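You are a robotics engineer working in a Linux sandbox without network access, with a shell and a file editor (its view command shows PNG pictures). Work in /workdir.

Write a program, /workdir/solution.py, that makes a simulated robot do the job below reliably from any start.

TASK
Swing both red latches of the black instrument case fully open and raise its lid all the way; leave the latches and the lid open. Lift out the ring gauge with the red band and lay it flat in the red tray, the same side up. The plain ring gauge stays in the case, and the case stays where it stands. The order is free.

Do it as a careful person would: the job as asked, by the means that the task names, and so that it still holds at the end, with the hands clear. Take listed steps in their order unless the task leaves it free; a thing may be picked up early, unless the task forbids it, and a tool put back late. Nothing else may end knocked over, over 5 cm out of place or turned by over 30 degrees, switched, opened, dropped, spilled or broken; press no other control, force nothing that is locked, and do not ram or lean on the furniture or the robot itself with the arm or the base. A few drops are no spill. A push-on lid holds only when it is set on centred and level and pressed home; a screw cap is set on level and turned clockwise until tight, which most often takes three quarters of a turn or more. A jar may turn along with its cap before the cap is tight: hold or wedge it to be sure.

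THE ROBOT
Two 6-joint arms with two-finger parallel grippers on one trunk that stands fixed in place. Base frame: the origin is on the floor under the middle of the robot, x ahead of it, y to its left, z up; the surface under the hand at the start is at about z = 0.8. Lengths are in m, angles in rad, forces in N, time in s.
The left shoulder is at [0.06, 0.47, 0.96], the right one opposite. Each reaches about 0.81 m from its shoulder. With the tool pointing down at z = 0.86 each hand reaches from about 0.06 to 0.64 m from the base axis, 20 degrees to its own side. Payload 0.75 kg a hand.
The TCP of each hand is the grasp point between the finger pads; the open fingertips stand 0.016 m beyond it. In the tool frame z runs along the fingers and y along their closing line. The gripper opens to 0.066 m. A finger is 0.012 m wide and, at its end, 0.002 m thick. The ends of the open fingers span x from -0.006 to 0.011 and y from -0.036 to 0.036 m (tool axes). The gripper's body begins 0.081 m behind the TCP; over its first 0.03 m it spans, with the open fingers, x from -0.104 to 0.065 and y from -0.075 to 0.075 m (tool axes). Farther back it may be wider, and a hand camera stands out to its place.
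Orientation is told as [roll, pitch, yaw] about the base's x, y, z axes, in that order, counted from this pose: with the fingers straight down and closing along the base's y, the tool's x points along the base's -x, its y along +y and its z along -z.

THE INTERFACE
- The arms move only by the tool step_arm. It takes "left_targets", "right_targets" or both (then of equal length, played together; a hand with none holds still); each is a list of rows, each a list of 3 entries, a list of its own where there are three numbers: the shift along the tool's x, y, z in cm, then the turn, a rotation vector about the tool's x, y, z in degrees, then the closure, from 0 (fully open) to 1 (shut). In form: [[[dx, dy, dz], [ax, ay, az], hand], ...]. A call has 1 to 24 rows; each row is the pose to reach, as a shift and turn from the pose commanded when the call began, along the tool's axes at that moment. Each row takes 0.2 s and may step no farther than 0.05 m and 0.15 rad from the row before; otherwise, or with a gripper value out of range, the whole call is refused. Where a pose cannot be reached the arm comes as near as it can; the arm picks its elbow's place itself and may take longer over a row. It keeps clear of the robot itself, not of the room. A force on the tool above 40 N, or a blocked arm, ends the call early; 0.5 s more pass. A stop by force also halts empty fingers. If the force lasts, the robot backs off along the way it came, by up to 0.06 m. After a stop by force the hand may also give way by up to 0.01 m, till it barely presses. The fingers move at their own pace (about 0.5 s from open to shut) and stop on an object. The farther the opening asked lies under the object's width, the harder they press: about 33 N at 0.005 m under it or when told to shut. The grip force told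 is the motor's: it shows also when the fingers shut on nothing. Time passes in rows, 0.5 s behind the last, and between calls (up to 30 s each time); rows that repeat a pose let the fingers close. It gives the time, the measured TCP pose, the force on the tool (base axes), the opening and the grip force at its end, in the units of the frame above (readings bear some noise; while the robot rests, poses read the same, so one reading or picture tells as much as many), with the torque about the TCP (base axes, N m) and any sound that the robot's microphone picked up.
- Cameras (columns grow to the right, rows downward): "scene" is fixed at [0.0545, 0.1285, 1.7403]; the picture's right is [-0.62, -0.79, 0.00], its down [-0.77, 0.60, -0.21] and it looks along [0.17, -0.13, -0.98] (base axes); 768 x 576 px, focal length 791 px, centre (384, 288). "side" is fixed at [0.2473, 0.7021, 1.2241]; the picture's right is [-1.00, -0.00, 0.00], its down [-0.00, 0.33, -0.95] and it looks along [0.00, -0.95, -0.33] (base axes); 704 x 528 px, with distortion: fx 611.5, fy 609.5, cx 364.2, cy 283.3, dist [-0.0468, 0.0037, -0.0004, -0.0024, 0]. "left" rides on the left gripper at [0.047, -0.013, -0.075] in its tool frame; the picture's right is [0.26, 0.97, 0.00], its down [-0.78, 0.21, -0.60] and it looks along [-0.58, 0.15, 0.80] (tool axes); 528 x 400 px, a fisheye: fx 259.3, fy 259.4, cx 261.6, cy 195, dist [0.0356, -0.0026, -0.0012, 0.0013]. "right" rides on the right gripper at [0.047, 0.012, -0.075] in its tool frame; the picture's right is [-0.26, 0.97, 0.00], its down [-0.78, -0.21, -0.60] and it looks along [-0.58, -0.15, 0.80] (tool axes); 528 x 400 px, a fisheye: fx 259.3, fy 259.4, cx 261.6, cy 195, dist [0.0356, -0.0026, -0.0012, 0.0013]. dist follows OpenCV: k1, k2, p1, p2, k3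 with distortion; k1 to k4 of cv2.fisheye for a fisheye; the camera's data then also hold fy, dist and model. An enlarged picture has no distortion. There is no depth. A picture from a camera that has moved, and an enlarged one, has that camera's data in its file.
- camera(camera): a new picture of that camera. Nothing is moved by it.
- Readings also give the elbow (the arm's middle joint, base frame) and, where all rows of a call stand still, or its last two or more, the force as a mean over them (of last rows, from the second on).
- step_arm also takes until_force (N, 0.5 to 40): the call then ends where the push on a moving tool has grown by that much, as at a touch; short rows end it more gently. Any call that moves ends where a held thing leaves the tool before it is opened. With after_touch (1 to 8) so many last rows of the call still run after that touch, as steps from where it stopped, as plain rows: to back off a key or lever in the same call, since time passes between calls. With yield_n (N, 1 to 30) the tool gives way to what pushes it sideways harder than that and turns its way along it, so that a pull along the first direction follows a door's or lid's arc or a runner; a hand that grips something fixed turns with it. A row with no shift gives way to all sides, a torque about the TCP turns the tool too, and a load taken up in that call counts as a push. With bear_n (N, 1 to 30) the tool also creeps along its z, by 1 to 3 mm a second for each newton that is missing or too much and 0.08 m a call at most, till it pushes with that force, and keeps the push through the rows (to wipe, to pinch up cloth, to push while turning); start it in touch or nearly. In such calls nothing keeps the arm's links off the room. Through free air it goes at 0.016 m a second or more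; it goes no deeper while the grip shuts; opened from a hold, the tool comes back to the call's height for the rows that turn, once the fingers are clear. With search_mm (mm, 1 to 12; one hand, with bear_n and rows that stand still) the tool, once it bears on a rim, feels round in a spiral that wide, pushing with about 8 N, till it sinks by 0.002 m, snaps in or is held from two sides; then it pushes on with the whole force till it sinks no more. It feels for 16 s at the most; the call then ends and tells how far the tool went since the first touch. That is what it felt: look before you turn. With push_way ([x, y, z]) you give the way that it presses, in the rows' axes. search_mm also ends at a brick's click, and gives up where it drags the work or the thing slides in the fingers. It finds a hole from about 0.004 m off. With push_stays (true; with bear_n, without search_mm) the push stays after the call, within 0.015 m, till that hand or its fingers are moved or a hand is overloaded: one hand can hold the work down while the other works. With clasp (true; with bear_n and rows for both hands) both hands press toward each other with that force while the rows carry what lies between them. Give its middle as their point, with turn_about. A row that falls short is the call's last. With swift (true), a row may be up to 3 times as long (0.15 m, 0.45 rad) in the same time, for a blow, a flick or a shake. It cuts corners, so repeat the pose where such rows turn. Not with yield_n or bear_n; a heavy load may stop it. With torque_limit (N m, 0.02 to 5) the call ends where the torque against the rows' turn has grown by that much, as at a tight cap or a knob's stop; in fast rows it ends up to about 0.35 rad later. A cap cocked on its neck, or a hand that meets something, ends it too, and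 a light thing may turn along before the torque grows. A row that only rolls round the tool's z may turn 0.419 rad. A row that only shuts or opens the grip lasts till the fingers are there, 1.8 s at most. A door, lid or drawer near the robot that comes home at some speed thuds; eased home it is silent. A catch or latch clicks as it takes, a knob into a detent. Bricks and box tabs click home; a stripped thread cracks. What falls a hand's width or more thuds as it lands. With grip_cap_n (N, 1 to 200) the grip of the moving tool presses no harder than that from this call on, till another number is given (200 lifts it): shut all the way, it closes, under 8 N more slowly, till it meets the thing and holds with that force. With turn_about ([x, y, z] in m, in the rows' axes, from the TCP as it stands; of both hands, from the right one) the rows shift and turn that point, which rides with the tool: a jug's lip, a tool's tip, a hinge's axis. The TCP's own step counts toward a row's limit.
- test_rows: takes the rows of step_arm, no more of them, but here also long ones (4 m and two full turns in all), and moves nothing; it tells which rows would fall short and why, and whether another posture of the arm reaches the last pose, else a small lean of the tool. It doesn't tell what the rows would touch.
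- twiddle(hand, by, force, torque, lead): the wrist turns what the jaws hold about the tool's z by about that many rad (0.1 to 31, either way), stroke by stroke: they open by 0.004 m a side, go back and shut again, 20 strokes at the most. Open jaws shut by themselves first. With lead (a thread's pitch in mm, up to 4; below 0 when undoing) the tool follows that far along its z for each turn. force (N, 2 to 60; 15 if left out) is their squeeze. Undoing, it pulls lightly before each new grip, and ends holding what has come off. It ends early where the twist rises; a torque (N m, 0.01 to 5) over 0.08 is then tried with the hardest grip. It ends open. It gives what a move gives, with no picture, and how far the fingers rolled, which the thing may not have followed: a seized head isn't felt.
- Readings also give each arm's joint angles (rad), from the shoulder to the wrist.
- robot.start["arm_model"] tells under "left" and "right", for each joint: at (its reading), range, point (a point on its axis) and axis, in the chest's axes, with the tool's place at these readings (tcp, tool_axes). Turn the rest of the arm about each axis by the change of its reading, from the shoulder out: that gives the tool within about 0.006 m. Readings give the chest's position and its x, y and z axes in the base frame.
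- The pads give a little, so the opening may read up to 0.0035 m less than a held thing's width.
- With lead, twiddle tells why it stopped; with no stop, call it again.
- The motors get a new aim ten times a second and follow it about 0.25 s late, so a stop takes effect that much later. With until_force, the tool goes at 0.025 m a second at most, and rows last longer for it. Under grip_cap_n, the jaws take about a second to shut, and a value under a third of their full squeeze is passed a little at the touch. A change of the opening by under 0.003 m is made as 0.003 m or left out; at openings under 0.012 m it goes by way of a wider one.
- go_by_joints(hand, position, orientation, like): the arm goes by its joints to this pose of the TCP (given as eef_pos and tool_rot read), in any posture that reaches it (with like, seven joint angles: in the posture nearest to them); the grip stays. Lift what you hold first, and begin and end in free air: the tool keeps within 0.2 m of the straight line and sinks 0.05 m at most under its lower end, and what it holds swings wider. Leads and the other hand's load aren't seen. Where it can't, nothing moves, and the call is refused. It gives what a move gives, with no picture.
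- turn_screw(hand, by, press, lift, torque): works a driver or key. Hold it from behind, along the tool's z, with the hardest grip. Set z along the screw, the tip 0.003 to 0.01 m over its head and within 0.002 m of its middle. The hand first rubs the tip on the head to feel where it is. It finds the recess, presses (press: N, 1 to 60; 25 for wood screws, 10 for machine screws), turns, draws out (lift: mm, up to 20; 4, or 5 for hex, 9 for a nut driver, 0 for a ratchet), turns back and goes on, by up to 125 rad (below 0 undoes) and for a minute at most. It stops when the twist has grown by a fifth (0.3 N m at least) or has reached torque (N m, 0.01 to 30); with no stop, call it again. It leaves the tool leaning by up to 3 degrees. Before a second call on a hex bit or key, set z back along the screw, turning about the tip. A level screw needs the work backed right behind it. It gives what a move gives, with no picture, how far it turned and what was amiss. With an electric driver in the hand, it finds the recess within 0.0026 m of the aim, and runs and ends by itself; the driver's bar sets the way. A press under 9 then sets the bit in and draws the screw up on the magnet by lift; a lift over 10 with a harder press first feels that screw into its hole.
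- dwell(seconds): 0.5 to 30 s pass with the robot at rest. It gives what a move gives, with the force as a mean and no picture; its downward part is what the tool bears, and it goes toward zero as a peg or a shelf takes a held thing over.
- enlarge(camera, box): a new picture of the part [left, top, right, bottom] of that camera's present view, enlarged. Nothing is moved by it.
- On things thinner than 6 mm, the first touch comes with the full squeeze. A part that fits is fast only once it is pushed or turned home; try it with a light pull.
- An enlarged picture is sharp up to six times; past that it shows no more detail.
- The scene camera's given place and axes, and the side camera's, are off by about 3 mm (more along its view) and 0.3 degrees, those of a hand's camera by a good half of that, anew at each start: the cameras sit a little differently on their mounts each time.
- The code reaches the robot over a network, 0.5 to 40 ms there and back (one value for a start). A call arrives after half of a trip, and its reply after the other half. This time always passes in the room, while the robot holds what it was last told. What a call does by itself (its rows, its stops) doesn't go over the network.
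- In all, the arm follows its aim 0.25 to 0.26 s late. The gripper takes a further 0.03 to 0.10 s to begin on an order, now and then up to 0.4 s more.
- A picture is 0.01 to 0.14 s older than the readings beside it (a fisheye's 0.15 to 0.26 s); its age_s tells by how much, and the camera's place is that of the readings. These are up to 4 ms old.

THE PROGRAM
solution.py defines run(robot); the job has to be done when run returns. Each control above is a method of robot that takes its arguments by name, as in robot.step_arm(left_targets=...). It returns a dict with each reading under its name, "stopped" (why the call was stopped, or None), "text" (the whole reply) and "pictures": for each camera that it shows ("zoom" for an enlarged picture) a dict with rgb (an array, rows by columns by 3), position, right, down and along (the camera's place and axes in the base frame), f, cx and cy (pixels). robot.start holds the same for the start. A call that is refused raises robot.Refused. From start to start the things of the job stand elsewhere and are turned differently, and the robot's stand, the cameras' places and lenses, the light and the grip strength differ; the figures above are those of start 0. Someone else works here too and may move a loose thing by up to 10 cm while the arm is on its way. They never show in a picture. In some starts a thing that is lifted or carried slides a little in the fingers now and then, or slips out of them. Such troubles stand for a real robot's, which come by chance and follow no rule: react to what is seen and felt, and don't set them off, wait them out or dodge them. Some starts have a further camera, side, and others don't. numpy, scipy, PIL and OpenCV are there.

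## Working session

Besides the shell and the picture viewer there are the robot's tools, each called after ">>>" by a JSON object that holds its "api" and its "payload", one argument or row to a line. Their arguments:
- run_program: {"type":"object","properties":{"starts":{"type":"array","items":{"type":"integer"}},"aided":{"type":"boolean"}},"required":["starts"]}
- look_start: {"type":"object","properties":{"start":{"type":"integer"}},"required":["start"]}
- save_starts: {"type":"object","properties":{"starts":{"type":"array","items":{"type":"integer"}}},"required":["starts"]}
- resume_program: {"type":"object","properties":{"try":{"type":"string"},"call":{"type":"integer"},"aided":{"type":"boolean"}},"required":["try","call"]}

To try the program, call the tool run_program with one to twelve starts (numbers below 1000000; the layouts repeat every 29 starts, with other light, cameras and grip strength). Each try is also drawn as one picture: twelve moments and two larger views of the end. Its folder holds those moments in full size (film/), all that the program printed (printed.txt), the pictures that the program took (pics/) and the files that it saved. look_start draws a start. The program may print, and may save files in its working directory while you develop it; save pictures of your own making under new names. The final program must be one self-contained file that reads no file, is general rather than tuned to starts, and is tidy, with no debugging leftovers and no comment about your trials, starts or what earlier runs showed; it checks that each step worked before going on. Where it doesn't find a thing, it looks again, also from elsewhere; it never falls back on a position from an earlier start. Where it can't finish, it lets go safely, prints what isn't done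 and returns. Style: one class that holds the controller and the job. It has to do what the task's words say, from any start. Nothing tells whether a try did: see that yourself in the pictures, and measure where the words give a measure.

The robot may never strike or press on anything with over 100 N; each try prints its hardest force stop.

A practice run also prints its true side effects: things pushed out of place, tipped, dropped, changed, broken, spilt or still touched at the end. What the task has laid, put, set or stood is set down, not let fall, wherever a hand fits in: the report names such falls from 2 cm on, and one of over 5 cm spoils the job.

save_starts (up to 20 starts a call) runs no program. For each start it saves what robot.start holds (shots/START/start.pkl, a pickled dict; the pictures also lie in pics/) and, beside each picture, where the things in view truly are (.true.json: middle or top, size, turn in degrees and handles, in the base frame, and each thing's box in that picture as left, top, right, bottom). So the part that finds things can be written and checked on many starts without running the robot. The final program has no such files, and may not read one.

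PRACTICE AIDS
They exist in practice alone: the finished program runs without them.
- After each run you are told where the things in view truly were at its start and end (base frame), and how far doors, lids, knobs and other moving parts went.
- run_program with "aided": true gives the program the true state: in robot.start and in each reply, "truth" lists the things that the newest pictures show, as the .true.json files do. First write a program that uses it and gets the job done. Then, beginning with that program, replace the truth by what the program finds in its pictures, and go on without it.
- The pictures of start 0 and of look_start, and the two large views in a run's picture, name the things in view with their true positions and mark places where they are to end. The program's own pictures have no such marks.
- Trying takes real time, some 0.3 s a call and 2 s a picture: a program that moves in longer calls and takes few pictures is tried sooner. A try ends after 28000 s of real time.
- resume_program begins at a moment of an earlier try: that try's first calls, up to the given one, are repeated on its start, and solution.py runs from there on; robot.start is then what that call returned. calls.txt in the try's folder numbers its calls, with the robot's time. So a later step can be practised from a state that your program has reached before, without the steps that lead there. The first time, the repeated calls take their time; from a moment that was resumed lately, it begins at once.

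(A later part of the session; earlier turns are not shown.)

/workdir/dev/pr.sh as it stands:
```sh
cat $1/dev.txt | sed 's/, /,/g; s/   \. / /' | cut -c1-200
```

>>> {"api": "run_program", "payload": {
  "starts": [0,11,19],
  "aided": true
}}

```text
start 0: the program ran to its end; ended at 132 s after 171 calls; force stops 0; side effects: extenso case lid was not taken as far as it goes; picture: runs/012_start0/film.png
truly, at the start (base frame, m): left case latch middle [0.291, 0.204, 0.836], turned to 0.0 degrees (shut 0.0, open 80.0); right case latch middle [0.291, 0.02, 0.836], turned to 0.0 degrees (shut 0.0, open 80.0); instrument case lid middle [0.39, 0.112, 0.85], turned to -0.0 degrees (shut 0.0, open 100.0); scrap tray middle [0.379, -0.199, 0.812], turned -120.0 degrees; thread ring gauge middle [0.39, 0.162, 0.814], turned -88.0 degrees; instrument case middle [0.383, 0.112, 0.818], turned -90.0 degrees; projector lamp switch middle [0.485, -0.2, 0.86], turned to -0.0 degrees (shut 0.0, open 70.0); notching machine clamp lever middle [0.64, 0.285, 1.023], turned to 0.0 degrees (shut 0.0, open 70.0); plain impact blank middle [0.35, 0.405, 0.809], turned -86.0 degrees; plain impact blank middle [0.39, 0.405, 0.809], turned -87.0 degrees; plain impact blank middle [0.43, 0.405, 0.809], turned -88.0 degrees; projector focus dial middle [0.485, -0.28, 0.86], turned to -0.0 degrees (shut 0.0, open 200.0); notching ram middle [0.693, 0.23, 1.163], slid to 0.0 (shut 0.0, open 0.12); steel specimen tray middle [0.39, 0.45, 0.808], turned -90.0 degrees; notched impact bar middle [0.35, 0.495, 0.809], turned -89.0 degrees; notched impact bar middle [0.39, 0.495, 0.809], turned -92.0 degrees
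truly, at the end (base frame, m): left case latch middle [0.293, 0.189, 0.836], turned to 0.0 degrees (shut 0.0, open 80.0); right case latch middle [0.307, 0.006, 0.836], turned to 0.0 degrees (shut 0.0, open 80.0); instrument case lid middle [0.398, 0.105, 0.85], turned to -0.0 degrees (shut 0.0, open 100.0); scrap tray middle [0.379, -0.199, 0.812], turned -120.0 degrees; instrument case middle [0.392, 0.105, 0.818], turned -86.0 degrees; thread ring gauge middle [0.395, 0.155, 0.814], turned -84.0 degrees; projector lamp switch middle [0.485, -0.2, 0.86], turned to -0.0 degrees (shut 0.0, open 70.0); middle window bench drawer middle [0.441, 0.15, 0.666], slid to 0.0 (shut 0.0, open 0.38); projector focus dial middle [0.485, -0.28, 0.86], turned to -0.0 degrees (shut 0.0, open 200.0); test order middle [0.41, -0.5, 0.8], its own corners [[0.298, -0.437, 0.801], [0.313, -0.585, 0.8], [0.522, -0.563, 0.8], [0.507, -0.415, 0.8]], 100% lying open; notching machine wheel middle [0.66, 0.104, 0.923], turned to 0.0 degrees (shut 0.0, open 720.0); plain impact blank middle [0.35, 0.405, 0.809], turned -86.0 degrees; plain impact blank middle [0.39, 0.405, 0.809], turned -87.0 degrees; plain impact blank middle [0.43, 0.405, 0.809], turned -88.0 degrees
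truly, parts that move: left case latch turns from 0 (shut) to 80 (open) degrees: 0 at the start, 0 to 0 on the way, 0 at the end; right case latch turns from 0 (shut) to 80 (open) degrees: 0 at the start, 0 to 0.4 on the way, 0 at the end; instrument case lid turns from 0 (shut) to 100 (open) degrees: -0 at the start, -0 to -0 on the way, -0 at the end; projector lamp switch turns from 0 (shut) to 70 (open) degrees: -0 at the start, -0 to -0 on the way, -0 at the end; notching machine clamp lever turns from 0 (shut) to 70 (open) degrees: 0 at the start, 0 to 0 on the way, 0 at the end; projector focus dial turns from 0 (shut) to 200 (open) degrees: -0 at the start, -0 to -0 on the way, -0 at the end; notching ram slides from 0 (shut) to 120 (open) mm: 0 at the start, 0 to 0 on the way, 0 at the end; cooling bath temperature dial turns from 0 (shut) to 120 (open) degrees: -0 at the start, -0 to -0 on the way, -0 at the end
EXC                ~~~~~~~~~~~^^
  File "solution.py", line 614, in run
    self.open_latch(self.other(last))
    ~~~~~~~~~~~~~~~^^^^^^^^^^^^^^^^^^
  File "solution.py", line 567, in open_latch
    raise RuntimeError(f"the {side} latch is not fully open")
RuntimeError: the right latch is not fully open

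start 11: the program ran to its end; ended at 120 s after 96 calls; force stops 0; side effects: extenso case lid was not taken as far as it goes; picture: runs/012_start11/film.png
truly, at the start (base frame, m): left case latch middle [0.449, 0.112, 0.836], turned to 0.0 degrees (shut 0.0, open 80.0); right case latch middle [0.449, -0.072, 0.836], turned to 0.0 degrees (shut 0.0, open 80.0); instrument case lid middle [0.548, 0.02, 0.85], turned to -0.0 degrees (shut 0.0, open 100.0); scrap tray middle [0.446, -0.217, 0.812], turned 72.0 degrees; thread ring gauge middle [0.548, 0.07, 0.814], turned -88.0 degrees; instrument case middle [0.541, 0.02, 0.818], turned -90.0 degrees; projector lamp switch middle [0.585, -0.2, 0.86], turned to -0.0 degrees (shut 0.0, open 70.0); projector focus dial middle [0.585, -0.28, 0.86], turned to -0.0 degrees (shut 0.0, open 200.0)
truly, at the end (base frame, m): left case latch middle [0.446, 0.111, 0.836], turned to 0.0 degrees (shut 0.0, open 80.0); right case latch middle [0.431, -0.073, 0.817], turned to 80.0 degrees (shut 0.0, open 80.0); instrument case lid middle [0.544, 0.018, 0.85], turned to -0.0 degrees (shut 0.0, open 100.0); scrap tray middle [0.446, -0.217, 0.812], turned 72.0 degrees; instrument case middle [0.537, 0.018, 0.818], turned -91.0 degrees; thread ring gauge middle [0.545, 0.068, 0.814], turned -89.0 degrees; projector lamp switch middle [0.585, -0.2, 0.86], turned to -0.0 degrees (shut 0.0, open 70.0); projector focus dial middle [0.585, -0.28, 0.86], turned to -0.0 degrees (shut 0.0, open 200.0); middle window bench drawer middle [0.541, 0.15, 0.666], slid to 0.0 (shut 0.0, open 0.38); notching machine wheel middle [0.76, 0.104, 0.923], turned to 0.0 degrees (shut 0.0, open 720.0); plain impact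 blank middle [0.45, 0.405, 0.809], turned -86.0 degrees; notched impact bar middle [0.45, 0.495, 0.809], turned -89.0 degrees; right window bench top drawer middle [0.541, -0.377, 0.666], slid to 0.0 (shut 0.0, open 0.38); plain impact blank middle [0.49, 0.405, 0.809], turned -87.0 degrees; projector stage middle [0.75, -0.32, 0.938], slid to 0.0 (shut -0.01, open 0.01); steel specimen tray middle [0.49, 0.45, 0.808], turned -90.0 degrees
truly, parts that move: left case latch turns from 0 (shut) to 80 (open) degrees: 0 at the start, 0 to 0 on the way, 0 at the end; right case latch turns from 0 (shut) to 80 (open) degrees: 0 at the start, 0 to 80 on the way, 80 at the end; instrument case lid turns from 0 (shut) to 100 (open) degrees: -0 at the start, -0 to -0 on the way, -0 at the end; projector lamp switch turns from 0 (shut) to 70 (open) degrees: -0 at the start, -0 to -0 on the way, -0 at the end; projector focus dial turns from 0 (shut) to 200 (open) degrees: -0 at the start, -0 to -0 on the way, -0 at the end; middle window bench drawer slides from 0 (shut) to 380 (open) mm: 0 at the start, 0 to 0 on the way, 0 at the end; notching machine wheel turns from 0 (shut) to 720 (open) degrees: 0 at the start, 0 to 0 on the way, 0 at the end; right window bench top drawer slides from 0 (shut) to 380 (open) mm: 0 at the start, 0 to 0 on the way, 0 at the end
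EXC                ~~~~~~~~~~~^^
  File "solution.py", line 614, in run
    self.open_latch(self.other(last))
    ~~~~~~~~~~~~~~~^^^^^^^^^^^^^^^^^^
  File "solution.py", line 567, in open_latch
    raise RuntimeError(f"the {side} latch is not fully open")
RuntimeError: the right latch is not fully open

start 19: the program ran to its end; ended at 164 s after 147 calls; force stops 0; side effects: none; picture: runs/012_start19/film.png
truly, at the start (base frame, m): left case latch middle [0.385, 0.112, 0.836], turned to 0.0 degrees (shut 0.0, open 80.0); right case latch middle [0.385, -0.072, 0.836], turned to 0.0 degrees (shut 0.0, open 80.0); instrument case lid middle [0.484, 0.02, 0.85], turned to -0.0 degrees (shut 0.0, open 100.0); red-banded ring gauge middle [0.484, -0.03, 0.814], turned -88.0 degrees; scrap tray middle [0.46, -0.285, 0.812], turned 132.0 degrees; projector lamp switch middle [0.535, -0.2, 0.86], turned to -0.0 degrees (shut 0.0, open 70.0); projector focus dial middle [0.535, -0.28, 0.86], turned to -0.0 degrees (shut 0.0, open 200.0); instrument case middle [0.477, 0.02, 0.818], turned -90.0 degrees; plain impact blank middle [0.4, 0.405, 0.809], turned -86.0 degrees
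truly, at the end (base frame, m): left case latch middle [0.371, 0.095, 0.817], turned to 80.0 degrees (shut 0.0, open 80.0); right case latch middle [0.387, -0.089, 0.817], turned to 80.0 degrees (shut 0.0, open 80.0); instrument case lid middle [0.61, 0.023, 0.923], turned to 100.0 degrees (shut 0.0, open 100.0); red-banded ring gauge middle [0.495, -0.038, 0.814], turned -83.0 degrees; scrap tray middle [0.46, -0.285, 0.812], turned 132.0 degrees; plain impact blank middle [0.4, 0.405, 0.809], turned -86.0 degrees; notched impact bar middle [0.4, 0.495, 0.809], turned -89.0 degrees; plain impact blank middle [0.44, 0.405, 0.809], turned -87.0 degrees; steel specimen tray middle [0.44, 0.45, 0.808], turned -90.0 degrees; notched impact bar middle [0.44, 0.495, 0.809], turned -92.0 degrees; plain impact blank middle [0.48, 0.405, 0.809], turned -88.0 degrees; notched impact bar middle [0.48, 0.495, 0.809], turned -94.0 degrees; test order middle [0.46, -0.5, 0.8], its own corners [[0.348, -0.437, 0.801], [0.363, -0.585, 0.8], [0.572, -0.563, 0.8], [0.557, -0.415, 0.8]], 100% lying open; projector focus dial middle [0.535, -0.28, 0.86], turned to -0.0 degrees (shut 0.0, open 200.0); cooling bath power switch middle [0.555, 0.56, 0.865], turned to -0.0 degrees (shut 0.0, open 70.0)
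truly, parts that move: left case latch turns from 0 (shut) to 80 (open) degrees: 0 at the start, 0 to 80 on the way, 80 at the end; right case latch turns from 0 (shut) to 80 (open) degrees: 0 at the start, 0 to 80 on the way, 80 at the end; instrument case lid turns from 0 (shut) to 100 (open) degrees: -0 at the start, -0 to 100 on the way, 100 at the end; projector lamp switch turns from 0 (shut) to 70 (open) degrees: -0 at the start, -0 to -0 on the way, -0 at the end; projector focus dial turns from 0 (shut) to 200 (open) degrees: -0 at the start, -0 to -0 on the way, -0 at the end; cooling bath power switch turns from 0 (shut) to 70 (open) degrees: -0 at the start, -0 to -0 on the way, -0 at the end; middle window bench drawer slides from 0 (shut) to 380 (open) mm: 0 at the start, 0 to 0 on the way, 0 at the end; notching machine wheel turns from 0 (shut) to 720 (open) degrees: 0 at the start, 0 to 0 on the way, 0 at the end
```

```bash
cd /workdir && sh dev/pr.sh runs/012_start0 | head -120
```

```text
1  l 10 [217,421,1103] e [2.9,-1.5,-2.8] w 0.0659 L0(0,0,0) R0(0,0,0) lid-0.0
2  r 14 [218,-425,1102] e [1.8,5.2,-1.6] w 0.0659 L0(0,0,0) R0(0,0,0) lid-0.0
3 find_case -> None ([293.6,109.7,819.0],0.175) | L0(0,0,0) R0(0,0,0) lid-0.0
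4  l 22 [266,19,893] e [0.1,-1.7,1.3] w 0.0659 L0(0,0,0) R0(0,0,0) lid-0.0
5  l 2 [267,18,894] e [-0.7,-0.2,0.2] w 0.0659 L0(0,0,0) R0(0,0,0) lid-0.0
7 fit_latch right -> ([290.6,23.8,816.3],[-1.0,-3.7,1.0])  | L0(0,0,0) R0(0,0,0) lid-0.0
7 sight_latch left right -> True ([295.1,21.5,819.1],[0.5,0.7,-0.4,-2.4,0.7,0.2],0.000) | L0(0,0,0) R0(0,0,0) lid-0.0
8  l 11 [280,21,899] e [-1.5,0.9,0.7] w 0.0659 L0(0,0,0) R0(0,0,0) lid-0.0
9  l 2 [279,23,898] e [-0.2,-1.5,2.2] w 0.0659 L0(0,0,0) R0(0,0,0) lid-0.0
11 fit_latch right -> ([294.6,23.6,816.9],[505.8,-514.9,63.1])  | L0(0,0,0) R0(0,0,0) lid-0.0
11 sight_latch left right -> True ([294.8,22.0,818.6],[0.3,0.4,-0.3,-1.9,0.4,-0.3],0.000) | L0(0,0,0) R0(0,0,0) lid-0.0
12  l 5 [284,23,867] e [-1.0,-1.0,4.0] w 0.05 L0(0,0,0) R0(0,0,0) lid-0.0
13  l 2 [282,23,864] e [1.3,-1.3,7.1] w 0.05 L0(0,0,0) R0(0,0,0) lid-0.0
15 fit_latch right -> ([295.2,21.7,818.6],[-230.2,-1215.7,-45.0])  | L0(0,0,0) R0(0,0,0) lid-0.0
15 sight_latch left right -> True ([295.4,22.4,818.7],[0.3,0.3,-0.1,-2.0,0.4,-0.3],0.000) | L0(0,0,0) R0(0,0,0) lid-0.0
16  l 4 [293,21,863] e [-1.7,1.5,-6.3] w 0.0502 L0(0,0,0) R0(0,0,0) lid-0.0
17  l 2 [292,21,858] e [-0.1,1.4,-0.7] w 0.05 L0(0,0,0) R0(0,0,0) lid-0.0
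18  l 2 [291,24,853] e [0.2,-1.7,3.4] w 0.05 L0(0,0,0) R0(0,0,0) lid-0.0
19  l 2 [292,23,856] e [-0.3,-0.1,0.7] w 0.05 L0(0,0,0) R0(0,0,0) lid-0.0
20  l 2 [292,22,856] e [-0.2,0.1,0.4] w 0.0277 L0(0,0,0) R-0(0,0,0) lid-0.0
20 pinch left right -> True  | L0(0,0,0) R-0(0,0,0) lid-0.0
21  l 6 [291,22,858] e [2.2,0.0,-0.4] w 0.0277 L0(0,0,0) R0(0,0,0) lid-0.0
23 fit_latch right -> None  | L0(0,0,0) R0(0,0,0) lid-0.0
24  l 3 [291,22,859] e [2.9,0.5,-1.3] w 0.0277 L0(0,-1,0) R0(0,-1,0) lid-0.0
26 fit_latch right -> None  | L0(0,-1,0) R0(0,-1,0) lid-0.0
27  l 3 [292,21,860] e [2.9,1.4,-1.9] w 0.0277 L0(0,-2,0) R0(1,-2,0) lid-0.0
29 fit_latch right -> None  | L0(0,-2,0) R0(1,-2,0) lid-0.0
30  l 3 [292,20,861] e [2.9,2.5,-3.3] w 0.0272 L0(0,-3,0) R0(2,-3,0) lid-0.0
32 fit_latch right -> None  | L0(0,-3,0) R0(2,-3,0) lid-0.0
33  l 2 [292,19,862] e [3.2,3.8,-3.6] w 0.0659 L0(0,-3,0) R0(2,-2,0) lid-0.0
34  l 5 [304,21,882] e [-0.1,1.1,-0.9] w 0.0659 L0(0,-3,0) R0(2,-2,0) lid-0.0
34 pull_latch left right -> None  | L0(0,-3,0) R0(2,-2,0) lid-0.0
35  l 10 [272,23,894] e [1.3,-1.0,4.4] w 0.0659 L0(0,-3,0) R0(2,-2,0) lid-0.0
36  l 2 [272,23,896] e [1.3,-0.8,2.4] w 0.0659 L0(0,-3,0) R0(2,-2,0) lid-0.0
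38 fit_latch right -> ([297.7,20.2,818.9],[-72.4,-1205.0,553.4])  | L0(0,-3,0) R0(2,-2,0) lid-0.0
38 sight_latch left right -> True ([297.7,20.3,818.9],[0.3,0.3,-0.1,-2.0,0.4,-0.4],-1.202) | L0(0,-3,0) R0(2,-2,0) lid-0.0
39  l 5 [286,21,870] e [0.5,-0.9,0.6] w 0.05 L0(0,-3,0) R0(2,-2,0) lid-0.0
40  l 2 [287,19,871] e [-0.6,0.9,-0.2] w 0.05 L0(0,-3,0) R0(2,-2,0) lid-0.0
42 fit_latch right -> ([297.9,20.3,818.4],[-75.8,-1062.6,142.2])  | L0(0,-3,0) R0(2,-2,0) lid-0.0
42 sight_latch left right -> True ([297.9,20.5,818.5],[0.3,0.2,-0.0,-2.0,0.4,-0.4],-1.055) | L0(0,-3,0) R0(2,-2,0) lid-0.0
43  l 4 [294,20,859] e [0.7,0.2,-2.8] w 0.05 L0(0,-3,0) R0(2,-2,0) lid-0.0
44  l 2 [295,19,858] e [-0.8,1.4,-1.5] w 0.05 L0(0,-3,0) R0(2,-2,0) lid-0.0
45  l 2 [295,22,855] e [-0.4,-1.1,2.0] w 0.05 L0(0,-3,0) R0(2,-2,0) lid-0.0
46  l 2 [294,22,854] e [0.4,-1.3,2.6] w 0.05 L0(0,-3,0) R0(2,-2,0) lid-0.0
47  l 2 [294,22,854] e [0.8,-1.0,2.5] w 0.0276 L0(1,-1,0) R-0(2,-1,0) lid-0.0
47 pinch left right -> True  | L0(1,-1,0) R-0(2,-1,0) lid-0.0
48  l 6 [294,19,856] e [2.2,1.4,1.1] w 0.0277 L0(0,-4,0) R0(4,-3,0) lid-0.0
50 fit_latch right -> None  | L0(0,-4,0) R0(4,-3,0) lid-0.0
51  l 3 [294,19,857] e [2.9,2.0,0.2] w 0.0277 L0(0,-4,0) R0(4,-4,0) lid-0.0
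53 fit_latch right -> None  | L0(0,-4,0) R0(4,-4,0) lid-0.0
54  l 3 [294,18,858] e [3.3,2.6,-0.8] w 0.0276 L0(1,-5,0) R0(5,-5,0) lid-0.0
56 fit_latch right -> None  | L0(1,-5,0) R0(5,-5,0) lid-0.0
57  l 3 [294,18,860] e [3.9,3.0,-2.0] w 0.0272 L0(1,-5,0) R0(6,-5,0) lid-0.0
59 fit_latch right -> None  | L0(1,-5,0) R0(6,-5,0) lid-0.0
60  l 2 [294,16,861] e [3.8,4.4,-3.0] w 0.0659 L0(1,-5,0) R0(6,-5,0) lid-0.0
61  l 5 [307,19,880] e [0.4,1.8,0.7] w 0.0659 L0(1,-5,0) R0(6,-5,0) lid-0.0
61 pull_latch left right -> None  | L0(1,-5,0) R0(6,-5,0) lid-0.0
62  l 10 [276,21,895] e [-0.3,-0.3,3.1] w 0.0659 L0(1,-5,0) R0(6,-5,0) lid-0.0
63  l 2 [276,21,897] e [-0.4,-0.3,1.1] w 0.0659 L0(1,-5,0) R0(6,-5,0) lid-0.0
65 fit_latch right -> ([301.5,17.9,819.7],[13.2,-1027.3,1097.5])  | L0(1,-5,0) R0(6,-5,0) lid-0.0
65 sight_latch left right -> True ([301.3,17.9,819.6],[0.3,0.2,-0.0,-2.0,0.4,-0.3],-1.041) | L0(1,-5,0) R0(6,-5,0) lid-0.0
66  l 5 [290,18,871] e [-0.0,-0.2,0.7] w 0.05 L0(1,-5,0) R0(6,-5,0) lid-0.0
68 fit_latch right -> ([301.3,18.1,818.3],[-115.2,-1218.2,46.6])  | L0(1,-5,0) R0(6,-5,0) lid-0.0
68 sight_latch left right -> True ([301.3,18.3,818.4],[0.3,0.2,0.0,-2.0,0.3,-0.3],-1.214) | L0(1,-5,0) R0(6,-5,0) lid-0.0
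69  l 4 [297,18,857] e [0.8,0.4,-0.4] w 0.05 L0(1,-5,0) R0(6,-5,0) lid-0.0
70  l 2 [299,19,856] e [-0.8,-0.5,0.4] w 0.05 L0(1,-5,0) R0(6,-5,0) lid-0.0
71  l 2 [297,18,856] e [0.9,-0.2,0.8] w 0.05 L0(1,-5,0) R0(6,-5,0) lid-0.0
72  l 2 [296,19,856] e [1.4,-0.9,0.3] w 0.05 L0(1,-5,0) R0(6,-5,0) lid-0.0
73  l 2 [296,19,856] e [1.9,-0.8,0.2] w 0.0276 L0(1,-4,0) R0(6,-4,0) lid-0.0
73 pinch left right -> True  | L0(1,-4,0) R0(6,-4,0) lid-0.0
74  l 6 [297,18,858] e [2.7,-0.0,-0.3] w 0.0277 L0(1,-5,0) R0(6,-5,0) lid-0.0
76 fit_latch right -> None  | L0(1,-5,0) R0(6,-5,0) lid-0.0
77  l 3 [297,18,859] e [3.1,0.7,-1.3] w 0.0277 L0(1,-5,0) R0(7,-5,0) lid-0.0
79 fit_latch right -> None  | L0(1,-5,0) R0(7,-5,0) lid-0.0
80  l 3 [297,16,860] e [3.3,1.9,-2.3] w 0.0277 L0(1,-6,0) R0(8,-6,0) lid-0.0
82 fit_latch right -> None  | L0(1,-6,0) R0(8,-6,0) lid-0.0
83  l 3 [297,17,861] e [4.2,1.8,-3.4] w 0.0276 L0(1,-7,0) R0(8,-6,0) lid-0.0
85 fit_latch right -> ([302.4,17.0,818.4],[111.4,-373.0,425.5])  | L0(1,-7,0) R0(8,-6,0) lid-0.0
86  l 2 [298,15,862] e [3.7,3.0,-4.3] w 0.0657 L0(1,-7,0) R0(8,-6,0) lid-0.0
87  l 5 [310,16,885] e [-0.2,2.2,-3.7] w 0.0659 L0(2,-7,0) R0(8,-6,0) lid-0.0
87 pull_latch left right -> None  | L0(2,-7,0) R0(8,-6,0) lid-0.0
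88  l 10 [280,18,899] e [-0.9,-0.7,-0.6] w 0.0659 L0(2,-7,0) R0(8,-6,0) lid-0.0
89  l 2 [279,17,899] e [0.7,0.3,-1.1] w 0.0659 L0(2,-7,0) R0(8,-6,0) lid-0.0
91 fit_latch right -> ([303.3,17.1,818.8],[-58.6,-1031.8,410.7])  | L0(2,-7,0) R0(8,-6,0) lid-0.0
91 sight_latch left right -> True ([303.3,17.1,818.8],[0.3,0.2,0.0,-2.0,0.3,-0.4],-1.029) | L0(2,-7,0) R0(8,-6,0) lid-0.0
92  l 5 [290,17,871] e [1.7,-0.4,-0.4] w 0.05 L0(2,-7,0) R0(8,-6,0) lid-0.0
93  l 2 [292,16,870] e [-0.6,1.1,0.6] w 0.05 L0(2,-7,0) R0(8,-6,0) lid-0.0
95 fit_latch right -> ([303.8,16.3,818.1],[-25.4,-937.1,305.5])  | L0(2,-7,0) R0(8,-6,0) lid-0.0
95 sight_latch left right -> True ([303.8,16.5,818.2],[0.3,0.1,0.1,-2.1,0.3,-0.4],-0.909) | L0(2,-7,0) R0(8,-6,0) lid-0.0
96  l 4 [301,16,859] e [-1.0,-0.1,-2.5] w 0.0502 L0(2,-7,0) R0(8,-6,0) lid-0.0
97  l 2 [300,16,854] e [-0.1,0.1,2.1] w 0.05 L0(2,-7,0) R0(8,-7,0) lid-0.0
98  l 2 [299,16,856] e [1.2,0.1,-0.0] w 0.05 L0(2,-7,0) R0(8,-7,0) lid-0.0
99  l 2 [301,15,858] e [-0.4,1.2,-1.6] w 0.05 L0(2,-7,0) R0(8,-7,0) lid-0.0
100  l 2 [301,15,858] e [-0.7,1.2,-1.6] w 0.0276 L0(1,-8,0) R0(9,-8,0) lid-0.0
100 pinch left right -> True  | L0(1,-8,0) R0(9,-8,0) lid-0.0
101  l 6 [301,14,860] e [0.7,2.4,-2.4] w 0.0277 L0(1,-9,0) R0(10,-9,0) lid-0.0
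103 fit_latch right -> None  | L0(1,-9,0) R0(10,-9,0) lid-0.0
104  l 3 [301,14,860] e [1.3,2.5,-3.2] w 0.0277 L0(1,-9,0) R0(10,-9,0) lid-0.0
106 fit_latch right -> None  | L0(1,-9,0) R0(10,-9,0) lid-0.0
107  l 3 [301,14,862] e [1.9,2.6,-4.4] w 0.0277 L0(1,-9,0) R0(10,-9,0) lid-0.0
109 fit_latch right -> None  | L0(1,-9,0) R0(10,-9,0) lid-0.0
110  l 3 [301,14,863] e [2.5,2.9,-5.2] w 0.0276 L0(1,-10,0) R0(10,-9,0) lid-0.0
112 fit_latch right -> None  | L0(1,-10,0) R0(10,-9,0) lid-0.0
113  l 2 [301,11,863] e [2.8,5.2,-5.7] w 0.0655 L0(2,-9,0) R0(11,-9,0) lid-0.0
114  l 5 [315,15,885] e [-2.0,1.4,-4.4] w 0.0655 L0(2,-9,0) R0(11,-9,0) lid-0.0
114 pull_latch left right -> None  | L0(2,-9,0) R0(11,-9,0) lid-0.0
115  l 10 [281,16,896] e [0.7,-0.2,1.2] w 0.0655 L0(2,-9,0) R0(11,-9,0) lid-0.0
116  l 2 [283,14,900] e [-1.3,1.8,-2.1] w 0.0655 L0(2,-9,0) R0(11,-9,0) lid-0.0
118 fit_latch right -> ([306.5,14.5,819.1],[-30.6,-943.1,888.7])  | L0(2,-9,0) R0(11,-9,0) lid-0.0
118 sight_latch left right -> True ([306.5,14.5,819.1],[0.3,0.2,0.1,-2.1,0.3,-0.4],-0.947) | L0(2,-9,0) R0(11,-9,0) lid-0.0
119  l 5 [296,13,872] e [-0.7,0.6,-0.8] w 0.0496 L0(2,-9,0) R0(11,-9,0) lid-0.0
120  l 2 [296,12,872] e [-1.3,1.5,-0.9] w 0.0496 L0(2,-9,0) R0(11,-9,0) lid-0.0
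122 fit_latch right -> ([306.4,14.9,818.7],[-107.7,-899.7,202.6])  | L0(2,-9,0) R0(11,-9,0) lid-0.0
122 sight_latch left right -> True ([306.3,15.0,818.7],[0.3,0.1,0.1,-2.1,0.3,-0.4],-0.906) | L0(2,-9,0) R0(11,-9,0) lid-0.0
123  l 4 [302,16,858] e [0.5,-0.7,-1.2] w 0.0496 L0(2,-9,0) R0(11,-9,0) lid-0.0
124  l 2 [303,16,856] e [0.1,-1.2,1.2] w 0.0496 L0(2,-9,0) R0(11,-9,0) lid-0.0
125  l 2 [304,15,857] e [-1.2,-0.0,-0.3] w 0.0496 L0(2,-9,0) R0(11,-9,0) lid-0.0
126  l 2 [303,13,858] e [-0.6,1.9,-0.8] w 0.0496 L0(2,-9,0) R0(11,-9,0) lid-0.0
127  l 2 [303,13,858] e [-0.6,1.8,-1.0] w 0.0276 L0(1,-10,0) R-0(11,-10,0) lid-0.0
127 pinch left right -> True  | L0(1,-10,0) R-0(11,-10,0) lid-0.0
```

```bash
cd /workdir && sh dev/pr.sh runs/012_start11 | head -110
```

```text
1  l 13 [217,422,1102] e [2.9,-1.9,-2.2] w 0.066 L0(0,0,0) R0(0,0,0) lid-0.0
2  r 13 [217,-423,1102] e [2.6,2.7,-1.6] w 0.066 L0(0,0,0) R0(0,0,0) lid-0.0
3 find_case -> None ([456.9,17.5,819.0],0.109) | L0(0,0,0) R0(0,0,0) lid-0.0
4  r 22 [429,-74,895] e [0.5,-0.7,-0.7] w 0.066 L0(0,0,0) R0(0,0,0) lid-0.0
5  r 2 [430,-74,895] e [-0.0,-0.6,-0.4] w 0.066 L0(0,0,0) R0(0,0,0) lid-0.0
7 fit_latch right -> ([453.6,-65.1,823.9],[-1.2,1.0,1.6])  | L0(0,0,0) R0(0,0,0) lid-0.0
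7 sight_latch right right -> True ([456.6,-70.7,819.1],[-0.9,0.2,0.3,0.9,-0.4,0.8],0.000) | L0(0,0,0) R0(0,0,0) lid-0.0
8  r 11 [440,-70,899] e [-0.1,-0.3,1.1] w 0.066 L0(0,0,0) R0(0,0,0) lid-0.0
9  r 2 [439,-71,897] e [0.6,0.5,3.0] w 0.066 L0(0,0,0) R0(0,0,0) lid-0.0
11 fit_latch right -> ([460.3,-79.0,814.2],[-2.0,1.0,-1.8])  | L0(0,0,0) R0(0,0,0) lid-0.0
11 sight_latch right right -> True ([452.7,-71.2,818.4],[-0.9,-0.2,-0.1,2.9,0.1,-0.6],0.000) | L0(0,0,0) R0(0,0,0) lid-0.0
12  r 6 [439,-72,866] e [1.6,1.0,4.4] w 0.0501 L0(0,0,0) R0(0,0,0) lid-0.0
13  r 2 [440,-72,867] e [1.2,1.1,3.3] w 0.0501 L0(0,0,0) R0(0,0,0) lid-0.0
15 fit_latch right -> ([452.8,-70.9,818.9],[-225.2,-967.8,2.0])  | L0(0,0,0) R0(0,0,0) lid-0.0
15 sight_latch right right -> True ([453.2,-70.6,818.9],[-0.9,-0.1,-0.1,2.9,0.1,-0.6],0.000) | L0(0,0,0) R0(0,0,0) lid-0.0
16  r 4 [447,-73,857] e [2.0,2.2,-0.2] w 0.0501 L0(0,0,0) R0(0,0,0) lid-0.0
17  r 2 [450,-68,857] e [-0.7,-2.5,-0.2] w 0.0501 L0(0,0,0) R0(0,0,0) lid-0.0
18  r 2 [451,-70,857] e [-1.7,-0.2,0.6] w 0.0501 L0(0,0,0) R0(0,0,0) lid-0.0
19  r 2 [448,-71,856] e [0.9,-0.0,1.1] w 0.0501 L0(0,0,0) R0(0,0,0) lid-0.0
20  r 2 [448,-71,856] e [1.5,0.5,1.2] w 0.0276 L0(0,-1,0) R0(0,-1,0) lid-0.0
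20 pinch right right -> True  | L0(0,-1,0) R0(0,-1,0) lid-0.0
21  r 6 [450,-71,857] e [1.1,0.1,0.7] w 0.0278 L0(0,0,0) R2(1,0,0) lid-0.0
23 fit_latch right -> None  | L0(0,0,0) R2(1,0,0) lid-0.0
24  r 3 [450,-70,858] e [1.5,-0.7,0.6] w 0.0278 L0(2,1,0) R6(3,1,0) lid-0.0
26 fit_latch right -> ([456.7,-70.4,818.6],[-0.7,6.4,0.2])  | L0(2,1,0) R6(3,1,0) lid-0.0
27  r 12 [425,-70,843] e [1.1,-0.0,1.9] w 0.0278 L0(1,0,0) R47(2,0,0) lid-0.0
28  r 2 [425,-71,845] e [1.1,0.2,0.2] w 0.0658 L0(1,0,0) R47(2,0,0) lid-0.0
29  r 5 [413,-70,867] e [0.6,-0.9,-1.0] w 0.0658 L0(1,0,0) R47(2,0,0) lid-0.0
29 pull_latch right right -> None  | L0(1,0,0) R47(2,0,0) lid-0.0
30  r 5 [430,-69,899] e [0.7,-1.0,-0.4] w 0.0658 L0(1,0,0) R47(2,0,0) lid-0.0
31  r 2 [432,-71,899] e [-0.5,0.1,-0.1] w 0.0658 L0(1,0,0) R47(2,0,0) lid-0.0
33 fit_latch right -> ([456.1,-70.7,818.4],[-0.3,47.7,0.1])  | L0(1,0,0) R47(2,0,0) lid-0.0
33 sight_latch right right -> True ([456.2,-70.2,818.5],[-0.9,-0.1,-0.2,3.0,0.1,-0.6],47.692) | L0(1,0,0) R47(2,0,0) lid-0.0
34  r 6 [437,-70,870] e [-1.1,-0.1,0.3] w 0.0012 L0(1,0,0) R47(2,0,0) lid-0.0
35  r 2 [435,-73,868] e [1.2,2.4,2.2] w 0.0012 L0(1,0,0) R47(2,0,0) lid-0.0
36  r 2 [437,-70,871] e [-0.4,-0.1,-1.5] w 0.0012 L0(1,0,0) R47(2,0,0) lid-0.0
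37  r 9 [425,-68,844] e [2.3,-2.6,-7.5] w 0.002 L0(1,0,0) R80(2,0,0) lid-0.0
38  r 6 [426,-67,876] e [1.3,-3.3,-0.3] w 0.0012 L0(1,0,0) R80(2,0,0) lid-0.0
38 press_latch right right -> None  | L0(1,0,0) R80(2,0,0) lid-0.0
39  r 4 [433,-70,899] e [0.8,-0.1,-1.1] w 0.066 L0(1,0,0) R80(2,0,0) lid-0.0
40  r 2 [433,-70,899] e [0.7,-0.6,-1.3] w 0.066 L0(1,0,0) R80(2,0,0) lid-0.0
42 fit_latch right -> ([462.9,-70.1,810.0],[-5.0,57.6,1.1])  | L0(1,0,0) R80(2,0,0) lid-0.0
42 sight_latch right right -> True ([465.4,-64.7,812.0],[-1.0,0.2,-1.1,3.5,-0.1,-0.6],57.689) | L0(1,0,0) R80(2,0,0) lid-0.0
43  r 7 [442,-64,861] e [-0.2,-1.4,-0.9] w 0.0022 L0(1,0,0) R80(2,0,0) lid-0.0
44  r 2 [441,-65,859] e [0.7,0.2,1.0] w 0.0022 L0(1,0,0) R80(2,0,0) lid-0.0
45  r 2 [442,-65,861] e [-0.1,0.3,-0.9] w 0.0022 L0(1,0,0) R80(2,0,0) lid-0.0
46  r 9 [441,-63,840] e [-4.7,-2.3,-10.4] w 0.0021 L0(1,0,0) R80(2,0,0) lid-0.0
47  r 6 [435,-65,868] e [0.8,-0.4,1.4] w 0.0022 L0(-1,-1,0) R75(-1,-1,0) lid-0.0
47 press_latch right right -> None  | L0(-1,-1,0) R75(-1,-1,0) lid-0.0
48  r 4 [443,-65,892] e [0.1,-0.2,-0.2] w 0.0658 L0(-1,-1,0) R75(-1,-1,0) lid-0.0
50 fit_latch right -> None  | L0(-1,-1,0) R75(-1,-1,0) lid-0.0
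50 sight_latch right right -> False ([465.4,-64.7,812.0],[-1.0,0.2,-1.1,3.5,-0.1,-0.6],57.689) | L0(-1,-1,0) R75(-1,-1,0) lid-0.0
51  r 7 [405,-64,976] e [-1.1,-0.9,-5.5] w 0.0658 L0(-1,-1,0) R75(-1,-1,0) lid-0.0
52  r 16 [216,-423,1102] e [4.0,3.3,-2.3] w 0.0658 L0(-1,-1,0) R75(-1,-1,0) lid-0.0
53 find_case -> None ([455.7,16.9,819.0],-0.262) | L0(-1,-1,0) R75(-1,-1,0) lid-0.0
54  r 22 [434,-75,898] e [-0.3,-0.3,0.4] w 0.0658 L0(-1,-1,0) R75(-1,-1,0) lid-0.0
56 fit_latch right -> ([462.6,-65.7,812.1],[0.9,51.7,-0.7])  | L0(-1,-1,0) R75(-1,-1,0) lid-0.0
56 sight_latch right right -> True ([462.6,-66.4,813.2],[-1.0,-0.0,-0.9,3.3,-0.2,-0.8],51.862) | L0(-1,-1,0) R75(-1,-1,0) lid-0.0
57  r 7 [442,-66,863] e [-0.9,-0.3,0.0] w 0.0023 L0(-1,-1,0) R75(-1,-1,0) lid-0.0
58  r 2 [442,-66,862] e [-0.6,-0.4,0.8] w 0.0023 L0(-1,-1,0) R75(-1,-1,0) lid-0.0
59  r 2 [442,-66,863] e [-0.7,-0.3,0.1] w 0.0023 L0(-1,-1,0) R75(-1,-1,0) lid-0.0
60  r 9 [437,-65,840] e [-4.1,-1.2,-9.8] w 0.0023 L0(-1,-1,0) R80(-1,-1,0) lid-0.0
61  r 6 [432,-66,870] e [1.4,-0.1,1.0] w 0.0023 L0(-2,-1,0) R75(-4,-1,0) lid-0.0
61 press_latch right right -> None  | L0(-2,-1,0) R75(-4,-1,0) lid-0.0
62  r 4 [440,-67,893] e [0.8,0.6,-0.4] w 0.066 L0(-2,-1,0) R75(-4,-1,0) lid-0.0
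63  r 2 [441,-67,893] e [0.1,0.5,-0.8] w 0.066 L0(-2,-1,0) R75(-4,-1,0) lid-0.0
65 fit_latch right -> None  | L0(-2,-1,0) R75(-4,-1,0) lid-0.0
65 sight_latch right right -> False ([462.6,-66.4,813.2],[-1.0,-0.0,-0.9,3.3,-0.2,-0.8],51.862) | L0(-2,-1,0) R75(-4,-1,0) lid-0.0
66  r 7 [400,-67,969] e [1.0,1.0,1.4] w 0.066 L0(-2,-1,0) R75(-4,-1,0) lid-0.0
67  r 15 [216,-423,1101] e [4.2,2.5,-1.3] w 0.066 L0(-2,-1,0) R75(-4,-1,0) lid-0.0
68 find_case -> None ([453.0,16.4,819.0],-1.079) | L0(-2,-1,0) R75(-4,-1,0) lid-0.0
69  r 22 [429,-76,899] e [0.7,0.8,-0.7] w 0.066 L0(-2,-1,0) R75(-4,-1,0) lid-0.0
70  r 2 [429,-75,898] e [0.3,-0.2,0.6] w 0.066 L0(-2,-1,0) R75(-4,-1,0) lid-0.0
72 fit_latch right -> ([461.4,-67.4,811.6],[-0.2,52.3,-0.8])  | L0(-2,-1,0) R75(-4,-1,0) lid-0.0
72 sight_latch right right -> True ([462.4,-67.0,812.6],[-1.0,-0.0,-1.1,3.3,-0.2,-0.9],52.371) | L0(-2,-1,0) R75(-4,-1,0) lid-0.0
73  r 7 [441,-66,862] e [-0.7,-0.5,0.5] w 0.0026 L0(-2,-1,0) R75(-4,-1,0) lid-0.0
74  r 2 [441,-67,861] e [0.1,0.4,1.0] w 0.0026 L0(-2,-1,0) R75(-4,-1,0) lid-0.0
75  r 2 [440,-66,861] e [0.2,0.2,1.2] w 0.0026 L0(-2,-1,0) R75(-4,-1,0) lid-0.0
76  r 9 [437,-65,840] e [-3.4,-1.3,-9.7] w 0.0025 L0(-2,-1,0) R80(-4,-1,0) lid-0.0
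77  r 6 [432,-66,867] e [0.9,0.2,3.2] w 0.0026 L0(-3,-1,0) R76(-5,-1,0) lid-0.0
77 press_latch right right -> None  | L0(-3,-1,0) R76(-5,-1,0) lid-0.0
78  r 4 [441,-66,893] e [-0.1,-0.1,-0.4] w 0.0655 L0(-3,-1,0) R76(-5,-1,0) lid-0.0
80 fit_latch right -> None  | L0(-3,-1,0) R76(-5,-1,0) lid-0.0
80 sight_latch right right -> False ([462.4,-67.0,812.6],[-1.0,-0.0,-1.1,3.3,-0.2,-0.9],52.371) | L0(-3,-1,0) R76(-5,-1,0) lid-0.0
81  r 7 [400,-67,969] e [0.1,0.7,0.9] w 0.0655 L0(-3,-1,0) R76(-5,-1,0) lid-0.0
82  r 15 [217,-424,1101] e [2.7,4.1,-1.0] w 0.0655 L0(-3,-1,0) R76(-5,-1,0) lid-0.0
83 find_case -> None ([451.8,16.5,819.0],-1.444) | L0(-3,-1,0) R76(-5,-1,0) lid-0.0
84  r 22 [427,-75,900] e [0.5,-0.1,-1.3] w 0.0655 L0(-3,-1,0) R76(-5,-1,0) lid-0.0
85  r 2 [427,-75,899] e [0.6,-0.2,-0.5] w 0.0655 L0(-3,-1,0) R76(-5,-1,0) lid-0.0
87 fit_latch right -> ([461.4,-66.7,812.2],[0.2,53.3,-0.1])  | L0(-3,-1,0) R76(-5,-1,0) lid-0.0
87 sight_latch right right -> True ([460.5,-66.9,813.0],[-0.9,-0.3,-0.8,3.2,-0.2,-0.9],53.337) | L0(-3,-1,0) R76(-5,-1,0) lid-0.0
88  r 7 [438,-66,862] e [-0.0,-0.8,0.5] w 0.0026 L0(-3,-1,0) R76(-5,-1,0) lid-0.0
89  r 2 [437,-67,862] e [1.1,0.8,0.7] w 0.0026 L0(-3,-1,0) R76(-5,-1,0) lid-0.0
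90  r 2 [438,-66,863] e [-0.0,0.1,-0.4] w 0.0026 L0(-3,-1,0) R76(-5,-1,0) lid-0.0
91  r 9 [435,-66,841] e [-3.2,-0.5,-10.1] w 0.0025 L0(-3,-1,0) R80(-5,-1,0) lid-0.0
92  r 6 [432,-66,870] e [-0.3,-0.1,0.2] w 0.0026 L0(-3,-1,0) R80(-5,-1,0) lid-0.0
92 press_latch right right -> None  | L0(-3,-1,0) R80(-5,-1,0) lid-0.0
93  r 4 [439,-67,893] e [-0.4,0.7,-0.6] w 0.0655 L0(-3,-1,0) R80(-5,-1,0) lid-0.0
94  r 2 [438,-66,892] e [0.1,0.0,0.2] w 0.0655 L0(-3,-1,0) R80(-5,-1,0) lid-0.0
96 fit_latch right -> ([460.9,-67.0,811.1],[-3.7,57.8,0.8])  | L0(-3,-1,0) R80(-5,-1,0) lid-0.0
96 sight_latch right right -> True ([461.2,-65.6,812.0],[-0.9,-0.3,-0.9,3.4,-0.3,-0.8],57.801) | L0(-3,-1,0) R80(-5,-1,0) lid-0.0
96 EXC Traceback (most recent call last):
  File "solution.py",line 697,in run
    try: spy.job = CaseJob(spy); spy.job.run()
                                 ~~~~~~~~~~~^^
  File "solution.py",line 614,in run
    self.open_latch(self.other(last))
    ~~~~~~~~~~~~~~~^^^^^^^^^^^^^^^^^^
  File "solution.py",line 567,in open_latch
    raise RuntimeError(f"the {side} latch is not fully open")
```

```bash
cd /workdir && ls runs/012_start0/pics | head -50 | tr '\n' ' '; echo; ls runs/012_start11/pics | tr '\n' ' '; cat dev/sheet.py
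```

```text
000_left.json 000_left.png 000_right.json 000_right.png 000_scene.json 000_scene.png 000_side.json 000_side.png 004_scene.json 004_scene.png 008_left.json 008_left.png 009_zoom.json 009_zoom.png 012_left.json 012_left.png 013_zoom.json 013_zoom.png 017_left.json 017_left.png 018_zoom.json 018_zoom.png 026_left.json 026_left.png 027_zoom.json 027_zoom.png 029_left.json 029_left.png 030_zoom.json 030_zoom.png 033_left.json 033_left.png 034_zoom.json 034_zoom.png 036_left.json 036_left.png 037_zoom.json 037_zoom.png 043_left.json 043_left.png 044_zoom.json 044_zoom.png 047_left.json 047_left.png 048_zoom.json 048_zoom.png 056_left.json 056_left.png 057_zoom.json 057_zoom.png 
000_left.json 000_left.png 000_right.json 000_right.png 000_scene.json 000_scene.png 000_side.json 000_side.png 004_scene.json 004_scene.png 008_right.json 008_right.png 009_zoom.json 009_zoom.png 012_right.json 012_right.png 013_zoom.json 013_zoom.png 017_right.json 017_right.png 018_zoom.json 018_zoom.png 026_right.json 026_right.png 027_zoom.json 027_zoom.png 029_right.json 029_right.png 030_zoom.json 030_zoom.png 038_right.json 038_right.png 039_zoom.json 039_zoom.png 048_right.json 048_right.png 049_zoom.json 049_zoom.png 058_right.json 058_right.png 059_zoom.json 059_zoom.png 063_scene.json 063_scene.png 065_right.json 065_right.png 067_zoom.json 067_zoom.png 076_right.json 076_right.png 077_zoom.json 077_zoom.png 081_scene.json 081_scene.png 085_right.json 085_right.png 086_zoom.json 086_zoom.png 094_right.json 094_right.png 095_zoom.json 095_zoom.png 099_scene.json 099_scene.png 103_right.json 103_right.png 104_zoom.json 104_zoom.png 113_right.json 113_right.png 114_zoom.json 114_zoom.png import sys,cv2,numpy as np
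# usage: sheet.py out cols width files...
out=sys.argv[1]; cols=int(sys.argv[2]); w=int(sys.argv[3]); ims=[]
for f in sys.argv[4:]:
    im=cv2.imread(f); h=int(im.shape[0]*w/im.shape[1])
    im=cv2.resize(im,(w,h),interpolation=cv2.INTER_AREA if w<im.shape[1] else cv2.INTER_CUBIC)
    p=f.split('/'); lab=(p[1][:12]+' ' if p[0]=='runs' else '')+p[-1][:-4]
    cv2.putText(im,lab,(3,14),0,0.45,(0,255,255),1); ims.append(im)
H=max(i.shape[0] for i in ims)
ims=[np.vstack([i,np.zeros((H-i.shape[0],w,3),np.uint8)]) for i in ims]
while len(ims)%cols: ims.append(np.zeros_like(ims[0]))
cv2.imwrite(out,np.vstack([np.hstack(ims[i:i+cols]) for i in range(0,len(ims),cols)]),[cv2.IMWRITE_JPEG_QUALITY,92])
```

```bash
cd /workdir && A=runs/012_start0/pics; B=runs/012_start11/pics; python3 dev/sheet.py /tmp/s.jpg 4 380 $A/018_zoom.png $A/027_zoom.png $A/030_zoom.png $A/037_zoom.png $B/018_zoom.png $B/027_zoom.png $B/030_zoom.png $B/039_zoom.png $B/049_zoom.png $B/059_zoom.png $B/067_zoom.png $B/114_zoom.png
```

```text
(no output)
```

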